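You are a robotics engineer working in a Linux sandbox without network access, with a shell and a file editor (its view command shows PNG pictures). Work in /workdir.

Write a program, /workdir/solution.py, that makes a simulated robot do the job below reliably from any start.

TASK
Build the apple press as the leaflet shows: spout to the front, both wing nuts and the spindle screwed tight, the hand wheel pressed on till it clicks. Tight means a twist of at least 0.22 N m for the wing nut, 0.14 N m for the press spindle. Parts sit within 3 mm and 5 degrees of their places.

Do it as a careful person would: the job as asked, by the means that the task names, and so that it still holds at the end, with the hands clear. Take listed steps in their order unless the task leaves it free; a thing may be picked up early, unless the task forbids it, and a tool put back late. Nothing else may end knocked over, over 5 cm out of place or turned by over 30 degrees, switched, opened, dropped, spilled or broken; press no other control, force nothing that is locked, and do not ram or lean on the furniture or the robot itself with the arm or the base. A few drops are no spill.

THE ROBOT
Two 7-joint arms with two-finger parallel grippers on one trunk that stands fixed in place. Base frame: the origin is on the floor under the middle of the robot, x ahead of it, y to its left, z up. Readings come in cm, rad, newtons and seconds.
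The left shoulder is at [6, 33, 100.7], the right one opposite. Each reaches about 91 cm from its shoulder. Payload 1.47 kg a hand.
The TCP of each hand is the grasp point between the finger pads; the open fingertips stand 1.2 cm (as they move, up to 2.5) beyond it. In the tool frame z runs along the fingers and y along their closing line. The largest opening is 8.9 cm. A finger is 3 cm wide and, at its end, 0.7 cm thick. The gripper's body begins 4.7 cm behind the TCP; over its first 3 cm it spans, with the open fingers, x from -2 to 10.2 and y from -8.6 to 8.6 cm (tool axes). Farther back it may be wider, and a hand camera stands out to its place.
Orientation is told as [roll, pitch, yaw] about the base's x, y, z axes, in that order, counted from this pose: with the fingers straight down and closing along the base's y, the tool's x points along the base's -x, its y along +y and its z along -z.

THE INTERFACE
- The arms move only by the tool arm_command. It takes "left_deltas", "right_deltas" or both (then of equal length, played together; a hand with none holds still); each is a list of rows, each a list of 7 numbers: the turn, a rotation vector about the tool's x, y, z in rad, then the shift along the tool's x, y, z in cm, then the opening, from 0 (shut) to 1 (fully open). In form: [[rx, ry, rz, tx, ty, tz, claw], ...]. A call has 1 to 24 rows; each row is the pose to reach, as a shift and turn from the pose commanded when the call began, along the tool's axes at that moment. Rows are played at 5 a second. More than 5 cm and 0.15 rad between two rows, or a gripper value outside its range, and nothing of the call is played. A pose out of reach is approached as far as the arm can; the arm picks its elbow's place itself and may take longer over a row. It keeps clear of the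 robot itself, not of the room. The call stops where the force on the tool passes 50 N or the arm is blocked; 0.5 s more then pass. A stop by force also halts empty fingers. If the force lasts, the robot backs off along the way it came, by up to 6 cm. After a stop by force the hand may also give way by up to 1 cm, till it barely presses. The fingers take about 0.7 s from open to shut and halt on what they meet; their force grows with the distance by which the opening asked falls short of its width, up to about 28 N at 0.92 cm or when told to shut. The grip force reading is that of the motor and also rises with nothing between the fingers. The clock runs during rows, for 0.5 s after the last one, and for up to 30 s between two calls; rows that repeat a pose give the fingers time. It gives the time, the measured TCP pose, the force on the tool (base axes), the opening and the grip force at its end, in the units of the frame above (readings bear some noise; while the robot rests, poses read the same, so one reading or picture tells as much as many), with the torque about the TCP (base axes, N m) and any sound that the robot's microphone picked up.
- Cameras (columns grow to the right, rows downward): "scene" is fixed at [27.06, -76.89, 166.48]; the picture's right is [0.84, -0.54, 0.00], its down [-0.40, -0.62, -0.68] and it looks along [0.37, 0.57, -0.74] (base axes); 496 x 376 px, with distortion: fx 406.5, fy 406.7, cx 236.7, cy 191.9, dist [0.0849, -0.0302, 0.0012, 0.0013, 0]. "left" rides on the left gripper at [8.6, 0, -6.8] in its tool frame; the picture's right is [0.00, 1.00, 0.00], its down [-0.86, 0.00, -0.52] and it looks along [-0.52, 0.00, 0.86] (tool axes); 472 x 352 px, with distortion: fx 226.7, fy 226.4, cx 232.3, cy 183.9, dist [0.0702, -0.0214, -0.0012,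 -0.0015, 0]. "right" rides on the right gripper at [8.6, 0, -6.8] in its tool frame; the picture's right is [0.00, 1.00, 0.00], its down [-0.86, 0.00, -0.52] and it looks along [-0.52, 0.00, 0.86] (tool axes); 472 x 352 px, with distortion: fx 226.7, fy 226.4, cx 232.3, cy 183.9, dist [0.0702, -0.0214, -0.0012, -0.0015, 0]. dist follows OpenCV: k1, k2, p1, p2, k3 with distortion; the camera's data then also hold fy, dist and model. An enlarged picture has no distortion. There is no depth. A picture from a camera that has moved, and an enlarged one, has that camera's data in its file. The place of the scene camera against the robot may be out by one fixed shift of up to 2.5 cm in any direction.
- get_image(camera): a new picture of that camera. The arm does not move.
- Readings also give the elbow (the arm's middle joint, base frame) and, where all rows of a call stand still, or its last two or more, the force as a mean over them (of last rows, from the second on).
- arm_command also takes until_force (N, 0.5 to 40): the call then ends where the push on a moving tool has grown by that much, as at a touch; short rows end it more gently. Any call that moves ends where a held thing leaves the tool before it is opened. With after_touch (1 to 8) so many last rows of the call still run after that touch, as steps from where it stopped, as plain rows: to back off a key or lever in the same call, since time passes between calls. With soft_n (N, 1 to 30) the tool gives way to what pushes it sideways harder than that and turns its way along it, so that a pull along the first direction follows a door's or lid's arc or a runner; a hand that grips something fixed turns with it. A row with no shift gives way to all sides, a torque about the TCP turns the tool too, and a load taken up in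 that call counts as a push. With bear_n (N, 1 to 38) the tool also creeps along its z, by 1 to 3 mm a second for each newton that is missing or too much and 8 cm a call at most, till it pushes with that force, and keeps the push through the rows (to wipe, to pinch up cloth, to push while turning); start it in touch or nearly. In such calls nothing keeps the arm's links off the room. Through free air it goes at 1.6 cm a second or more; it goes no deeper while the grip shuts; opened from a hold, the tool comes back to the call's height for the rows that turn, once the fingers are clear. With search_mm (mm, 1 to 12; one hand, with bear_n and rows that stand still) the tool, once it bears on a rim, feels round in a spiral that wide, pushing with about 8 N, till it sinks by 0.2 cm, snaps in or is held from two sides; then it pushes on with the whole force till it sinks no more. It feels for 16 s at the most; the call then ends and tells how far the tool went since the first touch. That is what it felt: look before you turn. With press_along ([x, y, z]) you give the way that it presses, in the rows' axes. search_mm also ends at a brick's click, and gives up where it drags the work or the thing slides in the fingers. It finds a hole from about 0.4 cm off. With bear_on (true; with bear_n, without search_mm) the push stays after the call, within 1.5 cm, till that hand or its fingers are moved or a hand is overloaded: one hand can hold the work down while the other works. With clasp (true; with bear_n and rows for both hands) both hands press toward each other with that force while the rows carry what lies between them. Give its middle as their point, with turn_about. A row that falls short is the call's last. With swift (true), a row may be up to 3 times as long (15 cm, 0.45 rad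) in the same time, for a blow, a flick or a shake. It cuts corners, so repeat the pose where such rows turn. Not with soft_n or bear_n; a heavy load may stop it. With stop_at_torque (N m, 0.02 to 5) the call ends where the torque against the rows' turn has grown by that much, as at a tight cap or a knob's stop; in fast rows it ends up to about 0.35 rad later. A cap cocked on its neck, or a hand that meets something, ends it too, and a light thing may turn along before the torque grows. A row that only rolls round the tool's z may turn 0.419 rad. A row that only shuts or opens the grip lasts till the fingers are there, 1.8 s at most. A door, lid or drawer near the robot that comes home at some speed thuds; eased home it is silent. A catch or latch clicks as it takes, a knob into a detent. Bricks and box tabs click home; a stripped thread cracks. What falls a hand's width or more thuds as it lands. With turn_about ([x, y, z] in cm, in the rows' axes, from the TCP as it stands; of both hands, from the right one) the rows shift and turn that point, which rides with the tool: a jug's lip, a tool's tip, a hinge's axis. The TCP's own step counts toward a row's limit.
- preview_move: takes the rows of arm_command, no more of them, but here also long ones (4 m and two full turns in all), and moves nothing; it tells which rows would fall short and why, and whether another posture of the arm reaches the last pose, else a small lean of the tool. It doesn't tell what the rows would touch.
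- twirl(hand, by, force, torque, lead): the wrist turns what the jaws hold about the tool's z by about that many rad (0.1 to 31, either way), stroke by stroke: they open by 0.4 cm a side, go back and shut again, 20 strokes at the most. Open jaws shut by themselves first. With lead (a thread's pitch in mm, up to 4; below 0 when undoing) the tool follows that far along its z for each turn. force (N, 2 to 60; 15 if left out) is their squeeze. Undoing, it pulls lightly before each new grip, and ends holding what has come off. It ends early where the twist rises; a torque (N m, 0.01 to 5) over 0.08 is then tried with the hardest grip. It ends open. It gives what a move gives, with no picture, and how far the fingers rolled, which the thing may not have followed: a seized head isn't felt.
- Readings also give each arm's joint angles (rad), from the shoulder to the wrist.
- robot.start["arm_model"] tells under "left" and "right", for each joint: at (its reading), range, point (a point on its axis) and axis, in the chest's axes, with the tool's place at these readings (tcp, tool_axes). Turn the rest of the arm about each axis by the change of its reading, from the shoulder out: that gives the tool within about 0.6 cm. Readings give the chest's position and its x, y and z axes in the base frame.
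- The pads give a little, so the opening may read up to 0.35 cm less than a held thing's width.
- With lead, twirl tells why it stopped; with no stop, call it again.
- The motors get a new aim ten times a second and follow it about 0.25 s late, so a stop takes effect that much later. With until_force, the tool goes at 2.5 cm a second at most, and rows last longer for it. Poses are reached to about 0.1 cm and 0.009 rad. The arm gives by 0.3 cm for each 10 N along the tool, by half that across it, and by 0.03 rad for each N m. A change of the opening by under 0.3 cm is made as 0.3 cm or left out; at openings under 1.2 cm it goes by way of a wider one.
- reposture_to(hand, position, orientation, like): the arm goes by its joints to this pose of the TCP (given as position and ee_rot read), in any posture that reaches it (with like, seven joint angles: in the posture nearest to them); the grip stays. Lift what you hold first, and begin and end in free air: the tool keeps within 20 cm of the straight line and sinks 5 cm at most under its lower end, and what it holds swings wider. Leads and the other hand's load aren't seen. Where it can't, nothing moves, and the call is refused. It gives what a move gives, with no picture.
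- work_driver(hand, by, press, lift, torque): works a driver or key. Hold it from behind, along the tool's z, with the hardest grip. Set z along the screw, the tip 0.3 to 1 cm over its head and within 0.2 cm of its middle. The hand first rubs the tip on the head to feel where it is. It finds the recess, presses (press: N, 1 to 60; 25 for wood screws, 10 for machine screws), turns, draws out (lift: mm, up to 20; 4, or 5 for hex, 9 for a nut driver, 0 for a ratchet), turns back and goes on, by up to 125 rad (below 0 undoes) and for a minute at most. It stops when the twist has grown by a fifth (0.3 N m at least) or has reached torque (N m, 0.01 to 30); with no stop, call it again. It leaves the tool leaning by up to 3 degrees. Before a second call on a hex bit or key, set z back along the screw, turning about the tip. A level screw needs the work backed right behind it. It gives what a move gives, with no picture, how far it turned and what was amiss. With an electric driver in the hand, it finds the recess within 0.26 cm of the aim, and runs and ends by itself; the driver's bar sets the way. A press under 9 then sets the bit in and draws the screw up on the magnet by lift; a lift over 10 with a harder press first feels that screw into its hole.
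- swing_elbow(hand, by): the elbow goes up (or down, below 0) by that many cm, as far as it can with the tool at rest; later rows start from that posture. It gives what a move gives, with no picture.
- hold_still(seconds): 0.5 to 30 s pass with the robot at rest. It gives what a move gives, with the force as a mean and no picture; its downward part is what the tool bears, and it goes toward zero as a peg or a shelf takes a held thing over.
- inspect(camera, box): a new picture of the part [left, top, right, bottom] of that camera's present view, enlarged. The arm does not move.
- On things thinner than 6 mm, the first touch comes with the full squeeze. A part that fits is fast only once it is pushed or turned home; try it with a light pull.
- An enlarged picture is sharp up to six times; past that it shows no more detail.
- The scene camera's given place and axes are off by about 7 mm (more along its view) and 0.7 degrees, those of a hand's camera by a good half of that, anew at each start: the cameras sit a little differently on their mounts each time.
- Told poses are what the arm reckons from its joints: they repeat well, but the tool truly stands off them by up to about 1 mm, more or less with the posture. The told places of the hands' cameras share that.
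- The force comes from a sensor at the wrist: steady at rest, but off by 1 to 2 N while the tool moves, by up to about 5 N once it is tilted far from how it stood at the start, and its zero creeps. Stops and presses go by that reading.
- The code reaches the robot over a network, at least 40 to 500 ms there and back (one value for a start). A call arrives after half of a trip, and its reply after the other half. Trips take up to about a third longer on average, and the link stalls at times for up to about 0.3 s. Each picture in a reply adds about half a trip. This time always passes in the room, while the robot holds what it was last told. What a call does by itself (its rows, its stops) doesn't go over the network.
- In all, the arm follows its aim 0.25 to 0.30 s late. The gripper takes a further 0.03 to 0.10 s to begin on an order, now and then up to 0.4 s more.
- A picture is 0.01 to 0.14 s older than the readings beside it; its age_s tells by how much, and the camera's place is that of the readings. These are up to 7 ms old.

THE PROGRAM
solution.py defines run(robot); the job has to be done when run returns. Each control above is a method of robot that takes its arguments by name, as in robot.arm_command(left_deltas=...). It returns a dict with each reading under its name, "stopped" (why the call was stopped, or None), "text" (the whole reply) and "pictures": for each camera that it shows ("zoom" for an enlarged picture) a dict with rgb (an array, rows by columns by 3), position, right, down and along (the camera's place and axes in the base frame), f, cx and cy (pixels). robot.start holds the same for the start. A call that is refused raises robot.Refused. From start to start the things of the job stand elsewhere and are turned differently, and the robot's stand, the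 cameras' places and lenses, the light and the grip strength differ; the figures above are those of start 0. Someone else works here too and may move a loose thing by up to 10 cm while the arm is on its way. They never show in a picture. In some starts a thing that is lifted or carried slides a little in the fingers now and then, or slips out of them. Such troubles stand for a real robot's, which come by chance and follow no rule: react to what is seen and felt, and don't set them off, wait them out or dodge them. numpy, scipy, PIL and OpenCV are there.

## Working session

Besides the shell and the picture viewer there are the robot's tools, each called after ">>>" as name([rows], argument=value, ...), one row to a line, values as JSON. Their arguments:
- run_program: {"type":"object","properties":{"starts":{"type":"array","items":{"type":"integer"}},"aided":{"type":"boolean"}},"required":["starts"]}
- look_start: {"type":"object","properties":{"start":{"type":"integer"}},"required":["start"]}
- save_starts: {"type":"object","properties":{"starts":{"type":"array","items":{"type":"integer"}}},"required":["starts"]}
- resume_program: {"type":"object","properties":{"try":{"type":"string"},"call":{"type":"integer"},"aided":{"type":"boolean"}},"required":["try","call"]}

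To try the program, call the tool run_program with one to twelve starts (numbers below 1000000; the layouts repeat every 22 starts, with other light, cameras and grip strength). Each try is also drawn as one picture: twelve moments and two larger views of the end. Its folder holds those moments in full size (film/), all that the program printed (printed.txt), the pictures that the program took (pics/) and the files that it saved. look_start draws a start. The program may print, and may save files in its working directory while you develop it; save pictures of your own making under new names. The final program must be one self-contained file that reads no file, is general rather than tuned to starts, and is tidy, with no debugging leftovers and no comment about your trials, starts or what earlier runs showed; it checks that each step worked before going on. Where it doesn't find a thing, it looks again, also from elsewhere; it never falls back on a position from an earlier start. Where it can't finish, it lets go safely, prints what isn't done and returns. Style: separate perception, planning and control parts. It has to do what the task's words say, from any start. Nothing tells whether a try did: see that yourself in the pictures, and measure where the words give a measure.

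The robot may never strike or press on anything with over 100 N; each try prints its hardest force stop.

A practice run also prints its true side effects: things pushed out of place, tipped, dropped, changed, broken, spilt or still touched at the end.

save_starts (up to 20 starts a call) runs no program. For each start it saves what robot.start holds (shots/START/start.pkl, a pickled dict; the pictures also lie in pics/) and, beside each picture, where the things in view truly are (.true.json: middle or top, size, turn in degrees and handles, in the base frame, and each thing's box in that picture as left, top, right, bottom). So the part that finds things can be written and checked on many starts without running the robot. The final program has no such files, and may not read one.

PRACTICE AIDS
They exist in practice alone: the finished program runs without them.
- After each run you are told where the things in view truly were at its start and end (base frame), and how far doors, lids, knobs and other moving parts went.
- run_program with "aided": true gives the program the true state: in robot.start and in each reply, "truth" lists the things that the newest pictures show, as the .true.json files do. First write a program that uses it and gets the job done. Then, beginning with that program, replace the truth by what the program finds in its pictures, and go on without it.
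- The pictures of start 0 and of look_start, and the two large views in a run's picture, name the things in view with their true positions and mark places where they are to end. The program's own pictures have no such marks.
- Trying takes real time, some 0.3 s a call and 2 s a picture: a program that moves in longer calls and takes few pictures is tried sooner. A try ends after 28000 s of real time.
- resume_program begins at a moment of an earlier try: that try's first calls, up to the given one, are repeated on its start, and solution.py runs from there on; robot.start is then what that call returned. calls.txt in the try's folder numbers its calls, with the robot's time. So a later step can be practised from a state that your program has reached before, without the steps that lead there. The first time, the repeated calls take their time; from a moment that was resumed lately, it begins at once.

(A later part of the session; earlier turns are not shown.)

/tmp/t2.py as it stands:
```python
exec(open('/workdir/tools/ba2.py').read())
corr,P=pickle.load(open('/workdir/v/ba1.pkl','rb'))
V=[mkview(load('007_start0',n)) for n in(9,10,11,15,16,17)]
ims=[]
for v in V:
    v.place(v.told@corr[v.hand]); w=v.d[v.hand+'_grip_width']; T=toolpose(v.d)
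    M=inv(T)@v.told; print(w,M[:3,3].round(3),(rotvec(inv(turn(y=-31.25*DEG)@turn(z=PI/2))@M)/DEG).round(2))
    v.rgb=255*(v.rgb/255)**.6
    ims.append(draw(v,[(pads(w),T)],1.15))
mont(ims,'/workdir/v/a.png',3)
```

```bash
cd /workdir && cat src/g_control.py src/h_lookout.py
```

```text
# ======================================================================================
# Control: moving the hands
# ======================================================================================

FAST, STEADY, SLOW, CREEP = 3.0, 1.0, 0.35, 0.1
ROW_TURN, ROWS_PER_CALL = 0.11, 22
DOWN = turn(y=PI)


def line(start, goal, step):
    """Poses on the straight way between two poses, at most `step` apart."""
    distance, angle = gap(start, goal)
    count = int(max(distance / step, angle / ROW_TURN)) + 1
    return [blend(start, goal, (k + 1) / count) for k in range(count)]


def outward(x, y, z, tilt):
    """A tool pose with the camera on the far side and the fingers tilted away from the robot."""
    return shift(x, y, z) @ turn(z=PI) @ turn(y=tilt) @ DOWN


class Hand:
    """One arm with its gripper and camera.

    `aim` is the pose last commanded, `load` the thing that the hand holds, `grasp` that thing's pose in it,
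    and `span` the opening with which it was taken.
    """

    def __init__(self, robot, readings, sounds, name, arm):
        self.robot, self.readings, self.sounds, self.name, self.arm = robot, readings, sounds, name, arm
        self.lens = {key: value for key, value in robot.start["pictures"][name].items() if key != "rgb"}
        self.mount, self.balance = CAMERA_MOUNT, 1.0
        self.aim, self.claw, self.load, self.grasp, self.span = self.pose, 1.0, None, EYE, 0.0
        self.rest = outward(40, 1.5 * arm.shoulder[1], 112, 25 * DEG)

    def read(self, key):
        return np.array(self.readings[self.name + "_" + key], float)

    @property
    def pose(self):
        return frame(self.read("position"), Rotation.from_euler("xyz", self.read("ee_rot")).as_matrix().T) @ DOWN

    @property
    def joints(self):
        return self.read("joint angles")

    @property
    def width(self):
        return float(self.read("grip_width"))

    @property
    def balls(self):
        return hand_with(self.width, (self.load.kind.shape, self.grasp) if self.load else None)

    def call(self, control, **arguments):
        """Calls a control of the robot and keeps its readings. Gives why it was stopped, or None."""
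        try:
            reply = getattr(self.robot, control)(**arguments)
        except self.robot.Refused as refusal:
            raise Trouble("%s was refused: %s" % (control, refusal))
        self.readings.update(reply)
        self.sounds.append(str(reply.get("heard", "")))
        if self.load:
            self.load.pose = self.pose @ self.grasp
            if "left the tool" in (reply["stopped"] or "") or self.width < 0.8 * self.span - 0.1:
                self.aim = self.pose
                raise Lost(self.load, "slipped")
        return reply["stopped"]

    def rows(self, steps, **guards):
        """Plays rows of (turn, shift), and rests at the last."""
        rows = [[*map(float, step), self.claw] for step in steps]
        return self.call("arm_command", **{self.name + "_deltas": rows + 2 * rows[-1:]}, **guards)

    def follow(self, poses, **guards):
        """Leads the tool through poses, one a row. Gives why it was stopped, or None."""
        for first in range(0, len(poses), ROWS_PER_CALL):
            path = np.array([self.aim, *poses[first:first + ROWS_PER_CALL]])
            stopped = self.rows([(*rotvec(step), *step[:3, 3]) for step in inv(self.aim) @ path[1:]], **guards)
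            if stopped:
                way = [pose for a, b in zip(path, path[1:]) for pose in [a, *line(a, b, 0.05)]]
                self.aim = min(way, key=lambda pose: np.linalg.norm((pose - self.pose)[:3, 3])) if guards else self.pose
                return stopped
            self.aim = path[-1]
        return None

    def pass_through(self, poses):
        """Follows poses in free air, checks that the last is reached, and corrects the reckoned aim by it."""
        stopped = self.follow(poses)
        miss = inv(self.aim) @ self.pose
        shifts, angles = (error - np.clip(error, -grain, grain) for error, grain in ((miss[:3, 3], 0.08), (rotvec(miss), 0.006)))
        self.aim = self.aim @ shift(*shifts) @ turn(*angles)
        if stopped or gap(self.pose, poses[-1])[0] > 1.0:
            raise Trouble("the %s hand did not arrive: %s" % (self.name, stopped or "out of reach"))

    def go(self, goal, step=STEADY):
        distance, angle = gap(self.aim, goal)
        if distance > 0.03 or angle > 0.003:
            self.pass_through(line(self.aim, goal, step))

    def feel(self, goal, step, force):
        """Moves toward a pose till something is touched, and tells whether it was."""
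        return self.follow(line(self.aim, goal, step), until_force=force) is not None

    def seek(self, force, width):
        """Bears down, and feels round in a spiral (mm wide) till the load sinks in."""
        self.rows([np.zeros(6)], bear_n=force, search_mm=width, press_along=(-self.aim[2, :3]).tolist())
        self.aim = self.pose

    def twirl(self, angle, lead, torque):
        """Turns a screw stroke by stroke, and tells whether it took the torque. The jaws end open."""
        stopped = self.call("twirl", hand=self.name, by=angle, lead=float(np.sign(angle) * lead), torque=torque)
        self.aim, self.claw = self.pose, self.width / FULL_OPENING
        return "torque asked" in (stopped or "")

    def relax(self):
        """Stops pushing: the aim goes to where the tool is."""
        if gap(self.aim, self.pose)[0] > 0.15:
            self.follow(line(self.aim, self.pose, SLOW))

    def swing(self, first, last):
        """Leads the tool along the way that it takes when all joints turn at once between two postures."""
        tools = self.arm.chain(np.linspace(first, last, 21))[0]
        steps = np.array([gap(a, b) for a, b in zip(tools, tools[1:])])
        count = 2 + int(1.25 * 20 * (steps / (FAST, ROW_TURN)).max())
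        shares = np.linspace(0, 1, count + 1)[1:, None]
        self.pass_through(self.arm.chain(first + (last - first) * (shares - 0.04 * np.sin(2 * PI * shares)))[0])

    def take_posture(self, pose, joints):
        angles = Rotation.from_matrix((pose @ DOWN)[:3, :3]).as_euler("xyz")
        self.call("reposture_to", hand=self.name, position=pose[:3, 3].tolist(), orientation=angles.tolist(), like=joints.tolist())
        self.call("hold_still", seconds=0.6)
        self.aim = pose if gap(pose, self.pose)[0] < 0.2 else self.pose

    def open_to(self, opening):
        claw = float(np.clip(opening / FULL_OPENING, 0, 1))
        if abs(claw - self.claw) > 0.01:
            self.claw = claw
            self.rows([np.zeros(6)])

    def picture(self, box):
        return self.robot.inspect(camera=self.name, box=[int(side) for side in box])["pictures"]["zoom"]

    def view_of(self, picture, tool, opening, distance=48.0):
        return View(picture, tool @ self.mount, [(finger_screen(round(opening, 1)), tool)], self.balance, distance)

    def pixels(self, points):
        """Where points lie in the camera's whole, distorted picture."""
        p = apply(inv(self.pose @ self.mount), points)
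        flat = np.clip(p[:, :2] / np.maximum(p[:, 2:], 1.0), -1.2, 1.2)
        squares, (k1, k2) = (flat ** 2).sum(1, keepdims=True), self.lens["dist"][:2]
        return flat * (1 + k1 * squares + k2 * squares ** 2) * self.lens["f"] + (self.lens["cx"], self.lens["cy"])

    def look(self, points, margin=1.0):
        """An enlarged view that takes in the points, as far as the camera sees them."""
        pixels, size = self.pixels(points), np.array(self.robot.start["pictures"][self.name]["rgb"].shape[1::-1])
        distance = max(5.0, apply(inv(self.pose @ self.mount), np.mean(points, axis=0))[2])
        border = margin * self.lens["f"] / distance
        low, high = np.clip(pixels.min(0) - border, 0, size), np.clip(pixels.max(0) + border, 0, size)
        half = size * np.clip(((high - low) / size).max(), 1 / 6, 1) / 2
        centre = np.clip((low + high) / 2, half, size - half)
        return self.view_of(self.picture([*centre - half, *centre + half]), self.pose, self.width, distance)


class Mover:
    """Moves the hands about the scene, one at a time, while the other rests at its side."""

    def __init__(self, robot):
        self.readings, self.sounds = dict(robot.start), []
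        chest = frame(robot.start["chest position"], robot.start["chest axes"])
        arms = {name: Arm(robot.start["arm_model"][name], chest) for name in ("right", "left")}
        self.hands = {name: Hand(robot, self.readings, self.sounds, name, arm) for name, arm in arms.items()}
        self.scene = Scene()
        self.planner = Planner(arms, self.scene)

    def heard_snap(self):
        return any("snap" in sound or "click" in sound for sound in self.sounds)

    def unfold(self):
        """Brings both arms to rest, in the kind of posture that the planner reckons with."""
        for hand in self.hands.values():
            hand.take_posture(hand.rest, hand.arm.solve(hand.rest)[0][0])

    def rest(self, hand):
        if gap(hand.pose, hand.rest)[0] > 3:
            self._travel(hand, hand.rest, hand.arm.solve(hand.rest)[0][0])

    def travel(self, hand, goal, joints=None, opening=None):
        """Goes through free air to a pose, and on the way sets the fingers of an empty hand."""
        for other in self.hands.values():
            if other is not hand:
                self.rest(other)
        self._travel(hand, goal, hand.arm.solve(goal, joints)[0][0], opening)

    def _travel(self, hand, goal, joints, opening=None):
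        arriving = hand.balls if opening is None else hand_with(opening)
        out, postures, into = self.planner.route(hand.name, (hand.aim, hand.joints, hand.balls), (goal, joints, arriving), [hand.load])
        hand.go(out, STEADY if hand.load else 2 * STEADY)
        if opening is not None:
            hand.claw = min(1.0, opening / FULL_OPENING)
        for first, last in zip(postures, postures[1:]):
            hand.swing(first, last)
        if np.abs(hand.joints - postures[-1]).max() > 0.5:
            hand.take_posture(into, postures[-1])
        hand.go(goal, STEADY)


# ======================================================================================
# Control: looking about
# ======================================================================================

FINGER_SHOTS = ((0.2, (130, 190, 340, 346)), (0.55, (100, 150, 370, 352)), (1.0, (45, 72, 425, 352)))
FINGER_STATIONS = {"right": -58, "left": 32}
STATIONS = (("left", 47), ("left", 21), ("right", -6), ("right", -33), ("right", -60))
OVERVIEW, TILES = (70, 0, 400, 246), ((138, 95, 326, 235), (138, 0, 326, 140))


def corners_of(thing):
    return apply(thing.pose, np.vstack([solid.corners for solid in thing.kind.shape.solids]))


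def ball(point, radius):
    return point + radius * np.vstack([np.eye(3), -np.eye(3)])


class Lookout:
    """Takes pictures with the hands' cameras and keeps the scene up to date."""

    def __init__(self, mover):
        self.mover, self.scene, self.planner, self.hands = mover, mover.scene, mover.planner, mover.hands

    def survey(self, shifted_by=(0, 0)):
        """Pictures of the whole table, as (hand, picture, tool pose, box)."""
        shots = []
        for name, y in STATIONS:
            hand = self.hands[name]
            self.mover.travel(hand, outward(53 + shifted_by[0], y + shifted_by[1], 112, 31 * DEG), opening=FULL_OPENING)
            shots += [(hand, hand.picture(box), hand.pose, box) for box in (OVERVIEW,) + TILES]
        return shots

    @staticmethod
    def views_for(kind, shots):
        """Large parts are looked for in the overviews, small ones in the enlarged tiles."""
        small = kind.shape.extent < 4.5 and kind.name != "stave"
        return [hand.view_of(picture, tool, FULL_OPENING) for hand, picture, tool, box in shots if (box in TILES) == small]

    def shoot_fingers(self, hand):
        self.mover.travel(hand, outward(70, FINGER_STATIONS[hand.name], 104, 50 * DEG))
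        shots = []
        for claw, box in FINGER_SHOTS:
            hand.open_to(claw * FULL_OPENING)
            hand.call("hold_still", seconds=0.6)
            shots.append((hand.picture(box), hand.width))
        return finger_views(shots)

    def sides_of(self, hand, thing, count):
        """Viewpoints on a thing that differ as much as possible."""
        options = [o for o in self.planner.viewpoints(hand.name, thing.middle, 36, hand.balls) if o[0] < 2.6]
        chosen = options[:1]
        while len(chosen) < min(count, len(options)):
            chosen.append(max(options, key=lambda o: min(gap(o[2], c[2])[1] + 0.02 * gap(o[2], c[2])[0] for c in chosen)))
        return sorted(chosen, key=lambda option: option[3][6]), len(options)

    def calibrate(self, hand, fingers, targets):
        """Finds how the camera sits on the hand, from its fingers and from a part seen from several sides."""
        (sides, _), thing = max(((self.sides_of(hand, thing, 5), thing) for thing in targets), key=lambda e: e[0][1])
        shape, sights = thing.kind.shape, []
        for _, _, pose, joints in sides:
            self.mover.travel(hand, pose, joints)
            view = hand.look(corners_of(thing), 3.0)
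            found = track([view], shape, thing.pose, ON_LEVEL, 1.5, ())
            if found.support > 0.45:
                sights.append((view, hand.pose, shape))
                thing.pose = found.pose
        for _ in range(2):
            hand.mount, thing.pose, _ = adjust_mount(hand.mount, fingers, sights, thing.pose)
        return thing.pose[2, 3]

    def get_bearings(self):
        """Calibrates the cameras and finds the table and all that stands on it."""
        scene = self.scene
        fingers = {hand: self.shoot_fingers(hand) for hand in self.hands.values()}
        shots = self.survey()
        for hand, views in fingers.items():
            hand.mount = adjust_mount(rough_mount(views), views)[0]
            hand.balance = white_balance([picture for owner, picture, _, box in shots if owner is hand and box == OVERVIEW])
        scene.table = Solid("table", 0, 200, outline=table_outline(self.views_for(KINDS["base"], shots), scene.level))
        self.read_survey(shots, ("base", "pan", "disc"))
        targets = scene.of("pan") + scene.of("disc")
        if targets:
            scene.level = float(np.mean([self.calibrate(hand, views, targets) for hand, views in fingers.items()]))
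        scene.things.clear()
        self.read_survey(shots, KINDS)
        for thing in [thing for thing in scene.things if thing.kind.colour == "steel"]:
            self.study(thing)
        for kind in KINDS.values():
            holders = scene.of("holder") if kind.name == "spindle" else []
            with contextlib.suppress(Trouble):
                self.find(kind, holders[0].middle if holders else None)

    def read_survey(self, shots, names):
        """Adds the parts that a survey shows and that are not yet known."""
        scene = self.scene
        for kind in (KINDS[name] for name in names):
            if missing := scene.lacks(kind):
                scene.things += find_parts(self.views_for(kind, shots), kind, scene.table, scene.level,
                                           scene.things + scene.decoys, missing)

    def visit(self, point, distance, hand=None, avoid=()):
        """Brings a camera over a point, and gives its hand; `avoid` lists tool poses that were tried before."""
        options = [(cost + 0.01 * gap(h.pose, pose)[0] + 0.3 * gap(h.pose, pose)[1] + 2.0 * (hand not in (None, h))
                    + sum(2 * ramp(gap(tried, pose)[1], 1.5, 0) for tried in avoid), h, pose, joints)
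                   for h in self.hands.values() for reach in (distance, distance + 8)
                   for cost, _, pose, joints in self.planner.viewpoints(h.name, point, reach, hand_with(FULL_OPENING))]
        if not options:
            raise Trouble("no viewpoint")
        _, hand, pose, joints = min(options, key=lambda option: option[0])
        self.mover.travel(hand, pose, joints, FULL_OPENING)
        return hand

    def study(self, thing):
        """Takes a close look at a doubtful part; it is struck from the scene if it turns out to be none."""
        scene, point = self.scene, thing.middle
        view = self.visit(point, 28).look(ball(point, thing.kind.shape.extent + 2))
        scene.things.remove(thing)
        found = find_parts([view], thing.kind, patch(point, 1.5), scene.level, scene.things, 1)
        scene.things += found
        scene.decoys += [] if found else [thing]
        return bool(found)

    def look_near(self, kind, point, radius, tried):
        """Looks for one part of a kind round a point, from a side that was not yet tried."""
        scene = self.scene
        hand = self.visit(point, 38, avoid=tried)
        tried.append(hand.pose)
        view = hand.look(ball(point, radius + kind.shape.extent))
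        found = find_parts([view], kind, patch(point, radius), scene.level, scene.things + scene.decoys, 1)
        scene.things += found
        return bool(found) and self.study(found[0])

    def find(self, kind, near=None):
        """Finds the missing parts of a kind: first near a point, then all over the table."""
        scene, tried = self.scene, []
        for shifted_by in ((0, 0), (4, 8), (-3, -8)):
            for _ in range(2):
                if near is not None and scene.lacks(kind):
                    self.look_near(kind, near * (1, 1, 0) + scene.level * UP, 12, tried)
            if not scene.lacks(kind):
                return
            known = list(scene.things)
            self.read_survey(self.survey(shifted_by), [kind.name])
            for thing in [thing for thing in scene.things if thing not in known]:
                self.study(thing)
        if scene.lacks(kind):
            raise Trouble("a %s is missing" % kind.name)

    def refit(self, hand, thing, spreads, reach):
        """Fits a thing anew in a fresh picture from where the hand is."""
        view = hand.look(corners_of(thing))
        return view, track([view], thing.kind.shape, thing.pose, spreads, reach, bodies(self.scene.things, [thing]))

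    def sight(self, hand, thing, spreads=ON_LEVEL, reach=0.6):
        """Brings a thing's pose up to date, and tells whether it is still there."""
        view, found = self.refit(hand, thing, spreads, reach)
        if merit([view], thing.kind, found, bodies(self.scene.things, [thing])) < LEAST_MERIT:
            return False
        self.scene.move(thing, found.pose)
        return True

    def confirm(self, thing, spreads=ON_LEVEL):
        """Tells whether a thing is where it is thought to be, by a look from one good viewpoint or two."""
        tried = []
        for _ in range(2):
            hand = self.visit(thing.middle, 24 + thing.kind.shape.extent, avoid=tried)
            tried.append(hand.pose)
            if self.sight(hand, thing, spreads, 1.0):
                return True
        return False

    def relocate(self, thing):
        """Looks for a thing that has gone, and takes what stood in it along to where it is now."""
        scene, company = self.scene, [thing] + self.scene.guests(thing)
        known = scene.things[:] = [other for other in scene.things if other not in company]
        self.find(thing.kind, thing.middle)
        if len(company) > 1 or thing.kind.name == "base":
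            found = next(other for other in scene.of(thing.kind.name) if other not in known)
            scene.things[:] = known + company
            scene.move(thing, min((found.pose @ twin for twin in thing.kind.twins), key=lambda pose: gap(pose, thing.pose)[1]))

    def recover(self, thing):
        """Finds out what has become of a thing that was not where it was expected."""
        root = thing
        while root.host:
            root = root.host
        for suspect in dict.fromkeys([root, thing]):
            if not self.confirm(suspect):
                self.relocate(suspect)

    def check_host(self, hand, host):
        """Measures, past the load, where the thing stands that is to receive it."""
        _, found = self.refit(hand, host, NEAR_LEVEL, 0.6)
        if found.support < 0.35:
            raise Lost(host)
        self.scene.move(host, found.pose)

    def check_grasp(self, hand):
        """Measures how the load lies in the hand."""
        load = hand.load
        view = hand.look(corners_of(load))
        found = fit_held(view, load.kind.shape, load.pose, hand.pose, bodies(self.scene.things, [load]))
        if found.support < 0.3:
            raise Lost(load, "has shifted in the hand")
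        hand.grasp, load.pose = inv(hand.pose) @ found.pose, found.pose
        return found
```

```bash
cd /workdir && cat src/i_handling.py src/j_assembly.py
```

```text
# ======================================================================================
# Control: taking parts up, putting them down, screwing and pressing
# ======================================================================================

TOUCH, BUMP, DRAG = 5.0, 8.0, 38.0
SEATED = 0.3


@dataclass(frozen=True)
class Thread:
    """The pitch (mm) of a screw, and the torque (N m) with which it is tightened."""
    pitch: float
    torque: float


class Handler:
    """Takes parts from berth to berth and fastens them, checking each stage by sight and touch."""

    def __init__(self, mover, lookout):
        self.mover, self.lookout = mover, lookout
        self.scene, self.planner, self.hands = mover.scene, mover.planner, mover.hands

    def reach_for(self, thing, hold, spreads=ON_LEVEL):
        """Brings an open hand round a thing, by a fresh look at it, and gives that hand."""
        hand, thing.pose = self.hands[hold.hand], hold.part
        self.mover.travel(hand, hold.standoff, hold.joints, hold.opening)
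        if not self.lookout.sight(hand, thing, spreads):
            self.planner.ban(hold)
            raise Lost(thing)
        tool = thing.pose @ hold.grip.tool
        if gap(tool, hold.tool)[0] > 0.8 or gap(tool, hold.tool)[1] > 6 * DEG:
            raise Trouble("the %s stands otherwise than was planned for" % thing.kind.name)
        hand.go(shift(*hold.away) @ tool)
        if hand.feel(tool, SLOW, BUMP) and hand.feel(tool, SLOW, BUMP):
            self.back_off(hand, thing, hold)
        return hand

    def back_off(self, hand, thing, hold):
        hand.open_to(hold.opening)
        hand.go(shift(*hold.away) @ thing.pose @ hold.grip.tool)
        self.planner.ban(hold)
        raise Lost(thing, "could not be gripped")

    def grip(self, thing, hold):
        hand = self.reach_for(thing, hold)
        hand.open_to(0)
        if abs(hand.width - hold.grip.site.width + 0.1) > 0.4:
            self.back_off(hand, thing, hold)
        return hand

    def take(self, thing, move):
        hand = self.grip(thing, move.take)
        self.mover.sounds.clear()
        grasp = inv(hand.pose) @ thing.pose
        hand.load, hand.span, thing.host = thing, hand.width, None
        hand.grasp = shift(y=-apply(grasp, move.take.grip.site.at[:3, 3])[1]) @ grasp
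        hand.go(shift(z=move.source.entry + HOVER) @ hand.aim, 2 * SLOW)
        self.lookout.check_grasp(hand)
        return hand

    def aim(self, hand, berth, pose):
        """Where the load has to go, by a fresh look at it and at what is to receive it."""
        self.lookout.check_grasp(hand)
        if berth.host is None:
            return pose
        before = berth.host.pose
        self.lookout.check_host(hand, berth.host)
        return berth.host.pose @ inv(before) @ pose

    def lower(self, hand, pose, entry):
        """Lowers the load to a pose till it bears, and gives by how much it stands proud."""
        tool = pose @ inv(hand.grasp)
        hand.go(shift(z=entry + 0.4) @ tool, SLOW)
        heights = np.arange(entry + 0.4, -0.6, -CREEP)
        heights = heights[(heights > entry - 0.6) | (heights < 0.6) | (np.arange(len(heights)) % 3 == 0)]
        proud = np.inf
        for _ in range(4):
            hand.follow(shifted(tool, heights[heights < hand.aim[2, 3] - tool[2, 3], None] * UP), until_force=TOUCH)
            before, proud = proud, hand.load.pose[2, 3] - pose[2, 3]
            if proud < 0.12 or before - proud < 0.08:
                break
        return proud

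    def insert(self, hand, berth, pose):
        """Lowers the load into a berth, feeling for the way in if need be. Gives the pose reached, or None."""
        for _ in range(3):
            pose = self.aim(hand, berth, pose)
            if self.lower(hand, pose, berth.entry) < SEATED:
                return pose
            if berth.host:
                hand.seek(BUMP, 3)
                proud = hand.load.pose[2, 3] - pose[2, 3]
                if proud < SEATED:
                    hand.feel(shift(z=proud) @ pose @ inv(hand.grasp), CREEP, 3.0)
                    return pose
            hand.go(shift(z=pose[2, 3] + berth.entry + HOVER - hand.load.pose[2, 3]) @ hand.aim, SLOW)
        return None

    def let_go(self, hand, hold):
        hand.relax()
        hand.load = None
        hand.open_to(hold.opening)
        hand.go(shift(*hold.away) @ hand.aim, 2 * SLOW)

    def put(self, hand, hold, berth):
        """Leaves the load in a berth, and tells whether it went in."""
        thing = hand.load
        self.mover.travel(hand, shift(z=berth.entry + HOVER) @ hold.part @ inv(hand.grasp), hold.joints)
        pose = self.insert(hand, berth, hold.part)
        if pose is None:
            self.planner.ban(hold)
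            return False
        self.let_go(hand, hold)
        thing.pose, thing.host = pose @ inv(hold.part) @ berth.pose, berth.host
        if not (self.lookout.sight(hand, thing, AS_LEFT) or self.lookout.confirm(thing, AS_LEFT)):
            raise Lost(thing)
        return True

    def carry(self, thing, plan):
        """Makes the move that `plan` gives. A part that does not go in is put back."""
        move = self.planner.routable(thing, plan)
        hand = self.take(thing, move)
        if not self.put(hand, move.leave, move.target):
            self.put(hand, move.take, move.source)
            raise Trouble("the %s did not go in" % thing.kind.name)
        return move

    def bring(self, thing, goal):
        """Brings a part to its goal, changing the grip on the way where that is needed."""
        for _ in range(4):
            if self.carry(thing, lambda: self.planner.next_move(thing, goal)).target is goal:
                return
        raise Trouble("the %s did not get to its place" % thing.kind.name)

    def set_down(self, hand):
        """Lays whatever the jaws still hold on a free part of the table, and opens them."""
        thing = hand.load
        hand.span = 0.0
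        hand.call("hold_still", seconds=1.0)
        if hand.width > 0.15:
            self.mover.travel(hand, *self.planner.free_ground(hand.name, hand.pose, hand.balls, [thing]))
            hand.feel(shift(z=-4 * HOVER) @ hand.aim, SLOW / 2, TOUCH)
            hand.relax()
        hand.load = None
        hand.open_to(hand.width + 2.4)

    def pull(self, base, hold, offset):
        """Drags the base by one of its posts."""
        hand = self.grip(base, hold)
        start = hand.aim
        hand.feel(shift(*offset) @ start, SLOW, DRAG)
        moved = (hand.pose - start)[:3, 3] * (1, 1, 0)
        post = np.argmin(np.linalg.norm(posts_of(base.pose) - start[:3, 3], axis=1))
        base.pose = dragged(base.pose, post, moved)[-1]
        self.let_go(hand, hold)
        if not self.lookout.sight(hand, base, reach=1.5):
            raise Lost(base)

    def screw(self, thing, seat, thread):
        """Turns a part that stands on its thread till it is tight on its seat."""
        hold = self.planner.turning_hold(thing, seat)
        hand = self.reach_for(thing, hold, ON_AXIS)
        for _ in range(16):
            tight = hand.twirl(4 * PI, thread.pitch, thread.torque)
            height = (hand.pose @ inv(hold.grip.tool))[2, 3]
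            thing.pose = shift(*thing.pose[:2, 3], height) @ turn(z=yaw_of(hand.pose @ inv(hold.grip.tool)))
            seen = self.lookout.sight(hand, thing, ON_AXIS)
            if tight or not seen:
                break
            hand.go(thing.pose @ hold.grip.tool, SLOW)
        hand.open_to(hold.opening)
        hand.go(shift(*hold.away) @ hand.aim, 2 * SLOW)
        if not (tight and abs(thing.pose[2, 3] - seat[2, 3]) < SEATED):
            raise Trouble("the %s is not tight on its seat" % thing.kind.name)

    def press(self, thing, seat):
        """Pushes a part home with the shut fingers, harder and harder till it is heard to snap on."""
        hold = self.planner.turning_hold(thing, seat)
        hand, top = self.hands[hold.hand], corners_of(thing)[:, 2].max()
        tool = shift(z=top + fingertip(0) - hold.tool[2, 3]) @ hold.tool
        self.mover.travel(hand, shift(z=HOVER) @ tool, hold.joints, 0)
        hand.open_to(0)
        for force in (16.0, 24.0, 32.0, 38.0, None):
            if not self.mover.heard_snap():
                hand.follow(line(hand.aim, shift(z=-2.0) @ tool, CREEP), **({"until_force": force} if force else {}))
        hand.relax()
        hand.go(shift(z=3.0) @ tool, 2 * SLOW)
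        if not self.mover.heard_snap():
            raise Trouble("the %s did not snap on" % thing.kind.name)
        thing.pose = shift(z=seat[2, 3] - thing.pose[2, 3]) @ thing.pose


# ======================================================================================
# Control: the steps of the leaflet
# ======================================================================================

ATTEMPTS = 10


@dataclass(eq=False)
class Step:
    """A part goes to `place` in the frame of its host, over the length `entry`.

    A part that is fastened first rests higher by `travel`; it is then screwed down or, with no thread, pressed down.
    """
    title: str
    part: str
    host: str = None
    place: np.ndarray = None
    entry: float = 0.0
    travel: float = 0.0
    thread: Thread = None


def leaflet():
    sides = {"first": -POST_X, "second": POST_X}
    yield Step("base within reach", "base")
    yield Step("juice pan", "pan", "base", shift(z=BASE_TOP), 1.3)
    yield Step("basket disc", "disc", "pan", shift(z=PAN_FLOOR), 1.2)
    for number, k in enumerate((2, 6, 1, 3, 5, 7, 0, 4), 1):
        yield Step("stave %d" % number, "stave", "disc", slot(k), DISC_FACE - SLOT_FLOOR)
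    yield Step("basket hoop", "hoop", "disc", shift(z=SLOT_FLOOR + STAVE_LENGTH - HOOP_RECESS), HOOP_RECESS)
    yield Step("pressing plate", "plate", "base", shift(z=BASE_TOP + PAN_FLOOR + DISC_TOP), 5.2)
    for side, x in sides.items():
        yield Step(side + " spacer", "spacer", "base", shift(x, 0, POST_TOP), ROD_TOP - POST_TOP)
    yield Step("cross beam", "beam", "base", shift(z=BEAM_LEVEL), ROD_TOP - BEAM_LEVEL)
    for side, x in sides.items():
        seat = BEAM_LEVEL + BEAM_TOP
        yield Step(side + " wing nut", "nut", "base", shift(x, 0, seat), NUT_SLIDE, ROD_TOP - NUT_SLIDE - seat, Thread(1.25, 0.32))
    yield Step("spindle", "spindle", "beam", shift(z=BUSH_TOP - THREAD_LENGTH), SPINDLE_SLIDE,
               THREAD_LENGTH - SPINDLE_SLIDE, Thread(1.75, 0.21))
    yield Step("hand wheel", "wheel", "spindle", shift(z=COLLAR_TOP), PIN_TOP - COLLAR_TOP - SNAP_DEPTH, SNAP_DEPTH)


class Assembly:
    """Works through the leaflet, and tries a step again when something has gone wrong."""

    def __init__(self, robot):
        self.mover = Mover(robot)
        self.lookout = Lookout(self.mover)
        self.handler = Handler(self.mover, self.lookout)
        self.scene, self.planner = self.mover.scene, self.mover.planner
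        self.steps, self.fitted, self.finished = list(leaflet()), {}, {}

    def undone(self):
        return [step for step in self.steps if self.finished.get(step) not in self.scene.things]

    def place_base(self):
        scene, planner, base = self.scene, self.planner, self.scene.one("base")
        walk = Walk(planner)
        way = walk.plan()
        keep_out = [(base.kind.shape, pose) for pose in way[::3] + way[-1:]]
        for thing in [t for t in scene.things if t is not base and t.kind.sites and walk.room(way, [t]).min() < 1.0]:
            self.handler.carry(thing, lambda: planner.move_aside(thing, keep_out))
        for _ in range(20):
            pull = walk.shortfall(base.pose) > 0 and walk.next_pull(base.pose, scene.things, (7, 5, 3, 1.5))
            if not pull:
                break
            self.handler.pull(base, walk.hold(*pull), pull[1])
        return base

    def fit_part(self, step):
        """Brings a part to where it rests before it is fastened, and checks that it sits there."""
        scene, host, place = self.scene, self.scene.one(step.host), shift(z=step.travel) @ step.place
        goal = Berth(host.pose @ place, step.entry, host)
        loose = scene.of(step.part, False)
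        thing = self.planner.easiest([t for t in loose if t.host is host] or loose, goal)
        self.handler.bring(thing, goal)
        distance, angle = gap(thing.pose, host.pose @ place)
        if distance > 0.25 or angle > 3.5 * DEG:
            raise Trouble("the %s sits askew" % step.part)
        return thing

    def work_on(self, step):
        scene = self.scene
        if self.fitted.get(step) not in scene.things:
            if not scene.of(step.part, False):
                self.lookout.find(KINDS[step.part])
            self.fitted[step] = self.fit_part(step) if step.host else self.place_base()
            self.fitted[step].placed = True
        thing = self.fitted[step]
        if step.thread:
            self.handler.screw(thing, thing.host.pose @ step.place, step.thread)
        elif step.travel:
            self.handler.press(thing, thing.host.pose @ step.place)
        self.finished[step] = thing

    def free_hands(self):
        """Sets down what is still held, and gives those things."""
        loads = [(hand, hand.load) for hand in self.mover.hands.values() if hand.load]
        for hand, _ in loads:
            self.handler.set_down(hand)
        return [load for _, load in loads]

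    def attempt(self, step, lost):
        """One attempt at a step; `lost` lists the things that have to be looked for first."""
        try:
            for thing in self.free_hands():
                lost[:] = [other for other in lost if other is not thing] + [thing]
            while lost:
                self.lookout.recover(lost.pop())
            self.work_on(step)
            self.planner.banned.clear()
        except Trouble as trouble:
            print("%s: %s" % (step.title, trouble))
            lost += [trouble.thing] if isinstance(trouble, Lost) else []

    def build(self):
        self.mover.unfold()
        self.lookout.get_bearings()
        self.go_on()

    def go_on(self):
        attempts, lost = collections.Counter(), []
        while (steps := self.undone()) and attempts[steps[0]] < ATTEMPTS:
            attempts[steps[0]] += 1
            self.attempt(steps[0], lost)

    def withdraw(self):
        """Lets go of everything and takes the hands out of the way."""
        with contextlib.suppress(Trouble):
            self.free_hands()
        for hand in self.mover.hands.values():
            with contextlib.suppress(Trouble):
                self.mover.rest(hand)


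def run(robot):
    assembly = Assembly(robot)
    try:
        assembly.build()
    except Trouble as trouble:
        print(trouble)
    finally:
        assembly.withdraw()
    undone = assembly.undone()
    print("Not done: " + ", ".join(step.title for step in undone) if undone else "The press is built.")
```

```bash
cd /workdir && cat dev/hooks.py dev/t2.py build.sh res.sh lg fl tb
```

```text
# ---- development hooks ----
import pickle, time, base64, zlib
np.set_printoptions(suppress=True, linewidth=220, precision=3)
class Dev:
    calls = 0; n = 0; truth = {}; keep = True; log = None; full = None
def say(*a):
    t = ' '.join(str(x) for x in a)
    if Dev.log is None: Dev.log = open('log.txt', 'w')
    Dev.log.write('[%d] %s\n' % (Dev.calls, t)); Dev.log.flush()
class Spy:
    def __init__(s, robot): s._r = robot; s.start = robot.start; s.Refused = robot.Refused; s.note(robot.start)
    def note(s, reply):
        if reply.get('truth'): Dev.truth = reply['truth']
    def __getattr__(s, name):
        f = getattr(s._r, name)
        def g(**k):
            Dev.calls += 1
            try: r = f(**k)
            except s._r.Refused as e:
                say('REFUSED', name, e); raise
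            s.note(r)
            h = k.get('hand') or ('left' if 'left_deltas' in k else 'right' if 'right_deltas' in k else None)
            if h:
                if Dev.full is None: Dev.full = open('full.txt', 'w')
                rows = k.get(h + '_deltas')
                Dev.full.write('[%d] t%.1f %s %s %s -> %s %s w%s F%s T%s g%s\n' % (Dev.calls, r['t'], h[0], name[:4], ('n%d %s' % (len(rows), np.round(rows[-1], 3))) if rows else '', r[h + '_position'], r[h + '_ee_rot'], r[h + '_grip_width'], r[h + '_ft_force'], r[h + '_ft_torque'], r[h + '_gripper_force'])); Dev.full.flush()
            lines = [l for l in r.get('text', '').split('\n') if l and not l.startswith(('left_', 'right_', 'chest', 't:', 'truth')) and 'joints allow a turn' not in l and 'times; it has an f' not in l]
            if lines:
                say(name, {a: b for a, b in k.items() if 'deltas' not in a and a not in ('position', 'orientation', 'like')}, '->', ' | '.join(lines).replace("the force on the tool changed by as much as was asked; the commanded pose now lies on the row's line, as far along as the tool got", 'TOUCH')[:420])
            return r
        return g
def true_poses(name):
    out = []
    for t in Dev.truth or []:
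        if t['name'].split()[-1] == name:
            P = shift(*t['centre'][:2], t['foot_top_z'][0]) @ turn(z=t['yaw'] * DEG)
            out.append((P @ shift(0, 1.6) if name == 'pan' else P, t))
    return out
def vs_truth(thing, pose=None):
    pose = thing.pose if pose is None else pose
    T = true_poses(thing.kind.name)
    if not T: return ''
    mid = apply(pose, thing.kind.shape.middle)
    if thing.kind.name == 'pan': mid = apply(pose, (0, -1.6, 1.2))
    P, t = min(T, key=lambda e: np.linalg.norm(np.array(e[1]['centre']) - mid))
    per = {'disc': 45, 'wheel': 72, 'pan': 360, 'base': 360}.get(thing.kind.name, 180)
    return 'err %s yaw %.1f (true tilt %s)' % (np.round(mid - t['centre'], 2), wrap(yaw_of(pose) / DEG - t['yaw'], per), t.get('tilt'))
def ps(p): return '%s y%.1f t%.1f' % (np.round(p[:3, 3], 2), yaw_of(p) / DEG, tilt_of(p) / DEG)
def dp(a, b):
    return '%s %s' % (np.round(b[:3, 3] - a[:3, 3], 3), np.round(rotvec(b @ inv(a)) / DEG, 2))
def overlay(view, items, tag):
    if not Dev.keep: return
    im = cv2.resize(np.clip(view.rgb[:, :, ::-1], 0, 255).astype('u1'), None, fx=1, fy=1)
    for sh, po in items:
        P, _ = view.contour(sh, po, [o for o in items if o[1] is not po])
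        for x, y in view.project(P): cv2.circle(im, (int(round(x * 16)), int(round(y * 16))), 8, (0, 255, 0), -1, cv2.LINE_AA, 4)
    cv2.putText(im, '%d %s' % (Dev.calls, tag), (3, 14), cv2.FONT_HERSHEY_SIMPLEX, 0.5, (0, 255, 255), 1)
    cv2.imwrite('o%04d_%s.jpg' % (Dev.calls, tag), im, [cv2.IMWRITE_JPEG_QUALITY, 88])
_look = Hand.look
def look(self, *a, **k):
    v = Dev.view = _look(self, *a, **k)
    if Dev.keep:
        pickle.dump(dict(rgb=np.clip(v.rgb / np.float32(self.balance) + .5, 0, 255).astype('u1'), f=v.f, cx=v.centre[0], cy=v.centre[1], tool=self.pose, mount=self.mount, balance=self.balance, width=self.width, distance=v.scale * v.f,
                         things=[(t.kind.name, t.pose, t.placed) for t in Dev.scene.things], truth=Dev.truth), open('v%04d.pkl' % Dev.calls, 'wb'))
    return v
Hand.look = look
_refit = Lookout.refit
def refit(self, hand, thing, *a, **k):
    v, f = _refit(self, hand, thing, *a, **k)
    say('refit', thing.kind.name, 'sup %.2f n%d' % (f.support, f.count), dp(thing.pose, f.pose), vs_truth(thing, f.pose))
    overlay(v, [(thing.kind.shape, f.pose)] + bodies(self.scene.things, [thing]), 'fit_' + thing.kind.name)
    return v, f
Lookout.refit = refit
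_cg = Lookout.check_grasp
def check_grasp(self, hand, *a, **k):
    g = hand.grasp; f = _cg(self, hand, *a, **k)
    say('grasp', hand.load.kind.name, 'sup %.2f n%d' % (f.support, f.count), 'tool-frame', dp(g, hand.grasp), 'w', hand.width, vs_truth(hand.load))
    overlay(Dev.view, bodies(self.scene.things), 'held_' + hand.load.kind.name)
    return f
Lookout.check_grasp = check_grasp
_tr = Mover._travel
def _travel(self, hand, goal, joints, *a):
    c = Dev.calls; _tr(self, hand, goal, joints, *a)
    say('travel', hand.name, np.round(goal[:3, 3], 1), 'calls', Dev.calls - c, 'miss', dp(goal, hand.pose), 'dq %.2f' % np.abs(hand.joints - joints).max())
Mover._travel = _travel
def snapshot(mover, tag):
    sc = mover.scene
    st = dict(level=sc.level, table=sc.table.outline, things=[(t.kind.name, t.pose, t.placed) for t in sc.things], hosts=[sc.things.index(t.host) if t.host in sc.things else None for t in sc.things], calls=Dev.calls,
              hands={n: (h.mount, h.balance, h.claw) for n, h in mover.hands.items()}, start={k: v for k, v in Dev.start.items() if k in ('arm_model', 'chest position', 'chest axes')},
              lens={n: h.lens for n, h in mover.hands.items()}, readings={k: v for k, v in mover.readings.items() if k.startswith(('left_', 'right_'))})
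    pickle.dump(st, open('state_%s.pkl' % tag, 'wb')); say('SNAPSHOT', tag)
STATE = None
def prepare(robot):
    robot = Spy(robot)
    st = pickle.loads(zlib.decompress(base64.b64decode(STATE))) if STATE else None
    if st:
        robot.start = {**st['readings'], **robot.start, **st['start'], 'pictures': {n: {**l, 'rgb': np.zeros((352, 472, 3))} for n, l in st['lens'].items()}}
        Dev.calls = st['calls']
    Dev.start = robot.start
    return robot, st
def restore(mover, st):
    Dev.scene = sc = mover.scene
    if st:
        sc.level, sc.table = st['level'], Solid('table', 0, 200, outline=st['table'])
        sc.things += [Thing(KINDS[k], p, pl) for k, p, pl in st['things']]
        for t, k in zip(sc.things, st.get('hosts', [])): t.host = None if k is None else sc.things[k]
        for n, h in mover.hands.items(): h.mount, h.balance, h.claw = st['hands'][n]

_pt = Hand.pass_through
def pass_through(self, poses, **k):
    q = self.joints
    try: _pt(self, poses, **k)
    except Trouble:
        say('NOT ARRIVED', self.name, ps(self.pose), dp(self.pose, poses[-1]), 'q0', q, 'q', self.joints, 'ik', self.arm.solve(poses[-1])); raise
Hand.pass_through = pass_through
def wrapped(cls, name, note):
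    f = getattr(cls, name)
    def g(self, *a, **k):
        r = f(self, *a, **k); t = note(self, r, *a, **k)
        if t: say(name, t)
        return r
    setattr(cls, name, g)
def ft(h): return '%s %s' % (h.read("ft_force"), h.read("ft_torque"))
wrapped(Handler, 'lower', lambda s, r, hand, pose, entry: '%s proud %.2f %s %s %s' % (hand.load.kind.name, r, dp(pose, hand.load.pose), ft(hand), vs_truth(hand.load)))
wrapped(Hand, 'seek', lambda s, r, *a: ps(s.load.pose) + ft(s))
wrapped(Lookout, 'sight', lambda s, r, hand, thing, *a, **k: None if r else 'NOT SEEN ' + thing.kind.name)
wrapped(Lookout, 'study', lambda s, r, thing: '%s %s %s' % (thing.kind.name, r, ps(s.scene.things[-1].pose if r else thing.pose)))
wrapped(Lookout, 'look_near', lambda s, r, kind, *a: '%s %s' % (kind.name, r))
wrapped(Planner, 'routable', lambda s, m, thing, plan: '%s c%.1f %s w%.1f t%.0f>%.0f %s -> %s %s' % (thing.kind.name, m.cost, m.take.hand, m.take.grip.site.width, 180 - tilt_of(m.take.tool) / DEG, 180 - tilt_of(m.leave.tool) / DEG, ps(m.take.part), ps(m.leave.part), m.target.host and m.target.host.kind.name))
wrapped(Assembly, 'fit_part', lambda s, t, step: 'misfit ' + dp(t.host.pose @ shift(z=step.travel) @ step.place, t.pose))
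_work = Assembly.work_on
def work_on(self, step):
    say('=====', step.title, 'cpu %.0f' % time.process_time())
    try: _work(self, step)
    except Trouble as e:
        import traceback; say('TROUBLE', repr(e), [f.name + ':%d' % f.lineno for f in traceback.extract_tb(e.__traceback__)][-4:])
        Dev.troubles += 1
        if Dev.troubles > MAX_TROUBLES: raise SystemExit
        raise
    snapshot(self.mover, step.title.replace(' ', '_'))
    if step.title.replace(' ', '_') == LAST: raise SystemExit
Assembly.work_on = work_on
Dev.troubles, MAX_TROUBLES, FIRST, LAST = 0, 6, None, None
def run(robot):
    robot, st = prepare(robot)
    A = Assembly(robot); m = A.mover; restore(m, st)
    try:
        if not st:
            m.unfold(); A.lookout.get_bearings(); snapshot(m, 'found')
            for t in A.scene.things: say('have', t.kind.name, ps(t.pose), vs_truth(t))
        taken = []
        for step in A.steps:
            placed = [t for t in A.scene.of(step.part, True) if t not in taken]
            if not placed: break
            goal = A.scene.one(step.host).pose @ step.place if step.host else placed[0].pose
            t = min(placed, key=lambda t: gap(t.pose, goal)[0]); taken.append(t)
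            A.fitted[step] = A.finished[step] = t; t.host = A.scene.one(step.host) if step.host else None
        A.go_on(); A.withdraw()
    except (Trouble, SystemExit) as e:
        import traceback; say('END', repr(e), [f.name + ':%d' % f.lineno for f in traceback.extract_tb(e.__traceback__)][-4:])
    print('undone', [s.title for s in A.undone()][:1], 'cpu %.0f' % time.process_time())
#!/bin/bash
# ./build.sh            -> final solution.py
# ./build.sh dev/x.py.. -> solution.py with development hooks appended
cd /workdir
cat src/[a-z]_*.py "$@" > solution.py
python3 -m py_compile solution.py && wc -l solution.py
#!/bin/bash
# ./res.sh RUN TAG [LAST] [main]  -> solution.py that goes on from a snapshot; prints the call number
cd /workdir
python3 - "$@" <<'P' > dev/_state.py
import sys,pickle,zlib,base64
run,tag=sys.argv[1:3]; last=sys.argv[3] if len(sys.argv)>3 else None
st=pickle.load(open(f'runs/{run}/state_{tag}.pkl','rb'))
print('STATE = %r\nFIRST, LAST = %r, %r'%(base64.b64encode(zlib.compress(pickle.dumps(st))).decode(),tag,last))
print('resume',run,'call',st['calls'],file=sys.stderr)
P
./build.sh dev/hooks.py ${4:-dev/t2.py} dev/_state.py
#!/bin/bash
# lg RUN [from-call] [to-call]: event log without travel lines
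grep -v travel /workdir/runs/$1*/log.txt | awk -v a=${2:-0} -v b=${3:-99999} '{n=$1; gsub(/[][]/,"",n); if (n+0==0 || (n+0>=a && n+0<=b)) print}' | tr -s ' ' | sed 's/\[ /[/g; s/ \]/]/g; s/(true tilt 0)//; s/arm_command //' | cut -c1-${W:-230}
#!/bin/bash
awk -v a=$2 -v b=$3 '{n=$1; gsub(/[][]/,"",n); if (n+0>=a && n+0<=b) print}' /workdir/runs/$1*/full.txt | tr -s ' ' | sed 's/\[ /[/g; s/, / /g; s/arm_ //' | cut -c1-190
#!/bin/bash
# tb RUN [N]: each trouble with the N lines before it
W=${W:-170} ./lg $1 | grep -v "have \|SNAPSHOT" | sed "s/{'until_force': \([0-9.]*\)} -> stopped in row/uf\1 row/; s/ (\(right\|left\) hand)//" | grep -B${2:-4} "TROUBLE\|END" | cut -c1-${W:-170}
```

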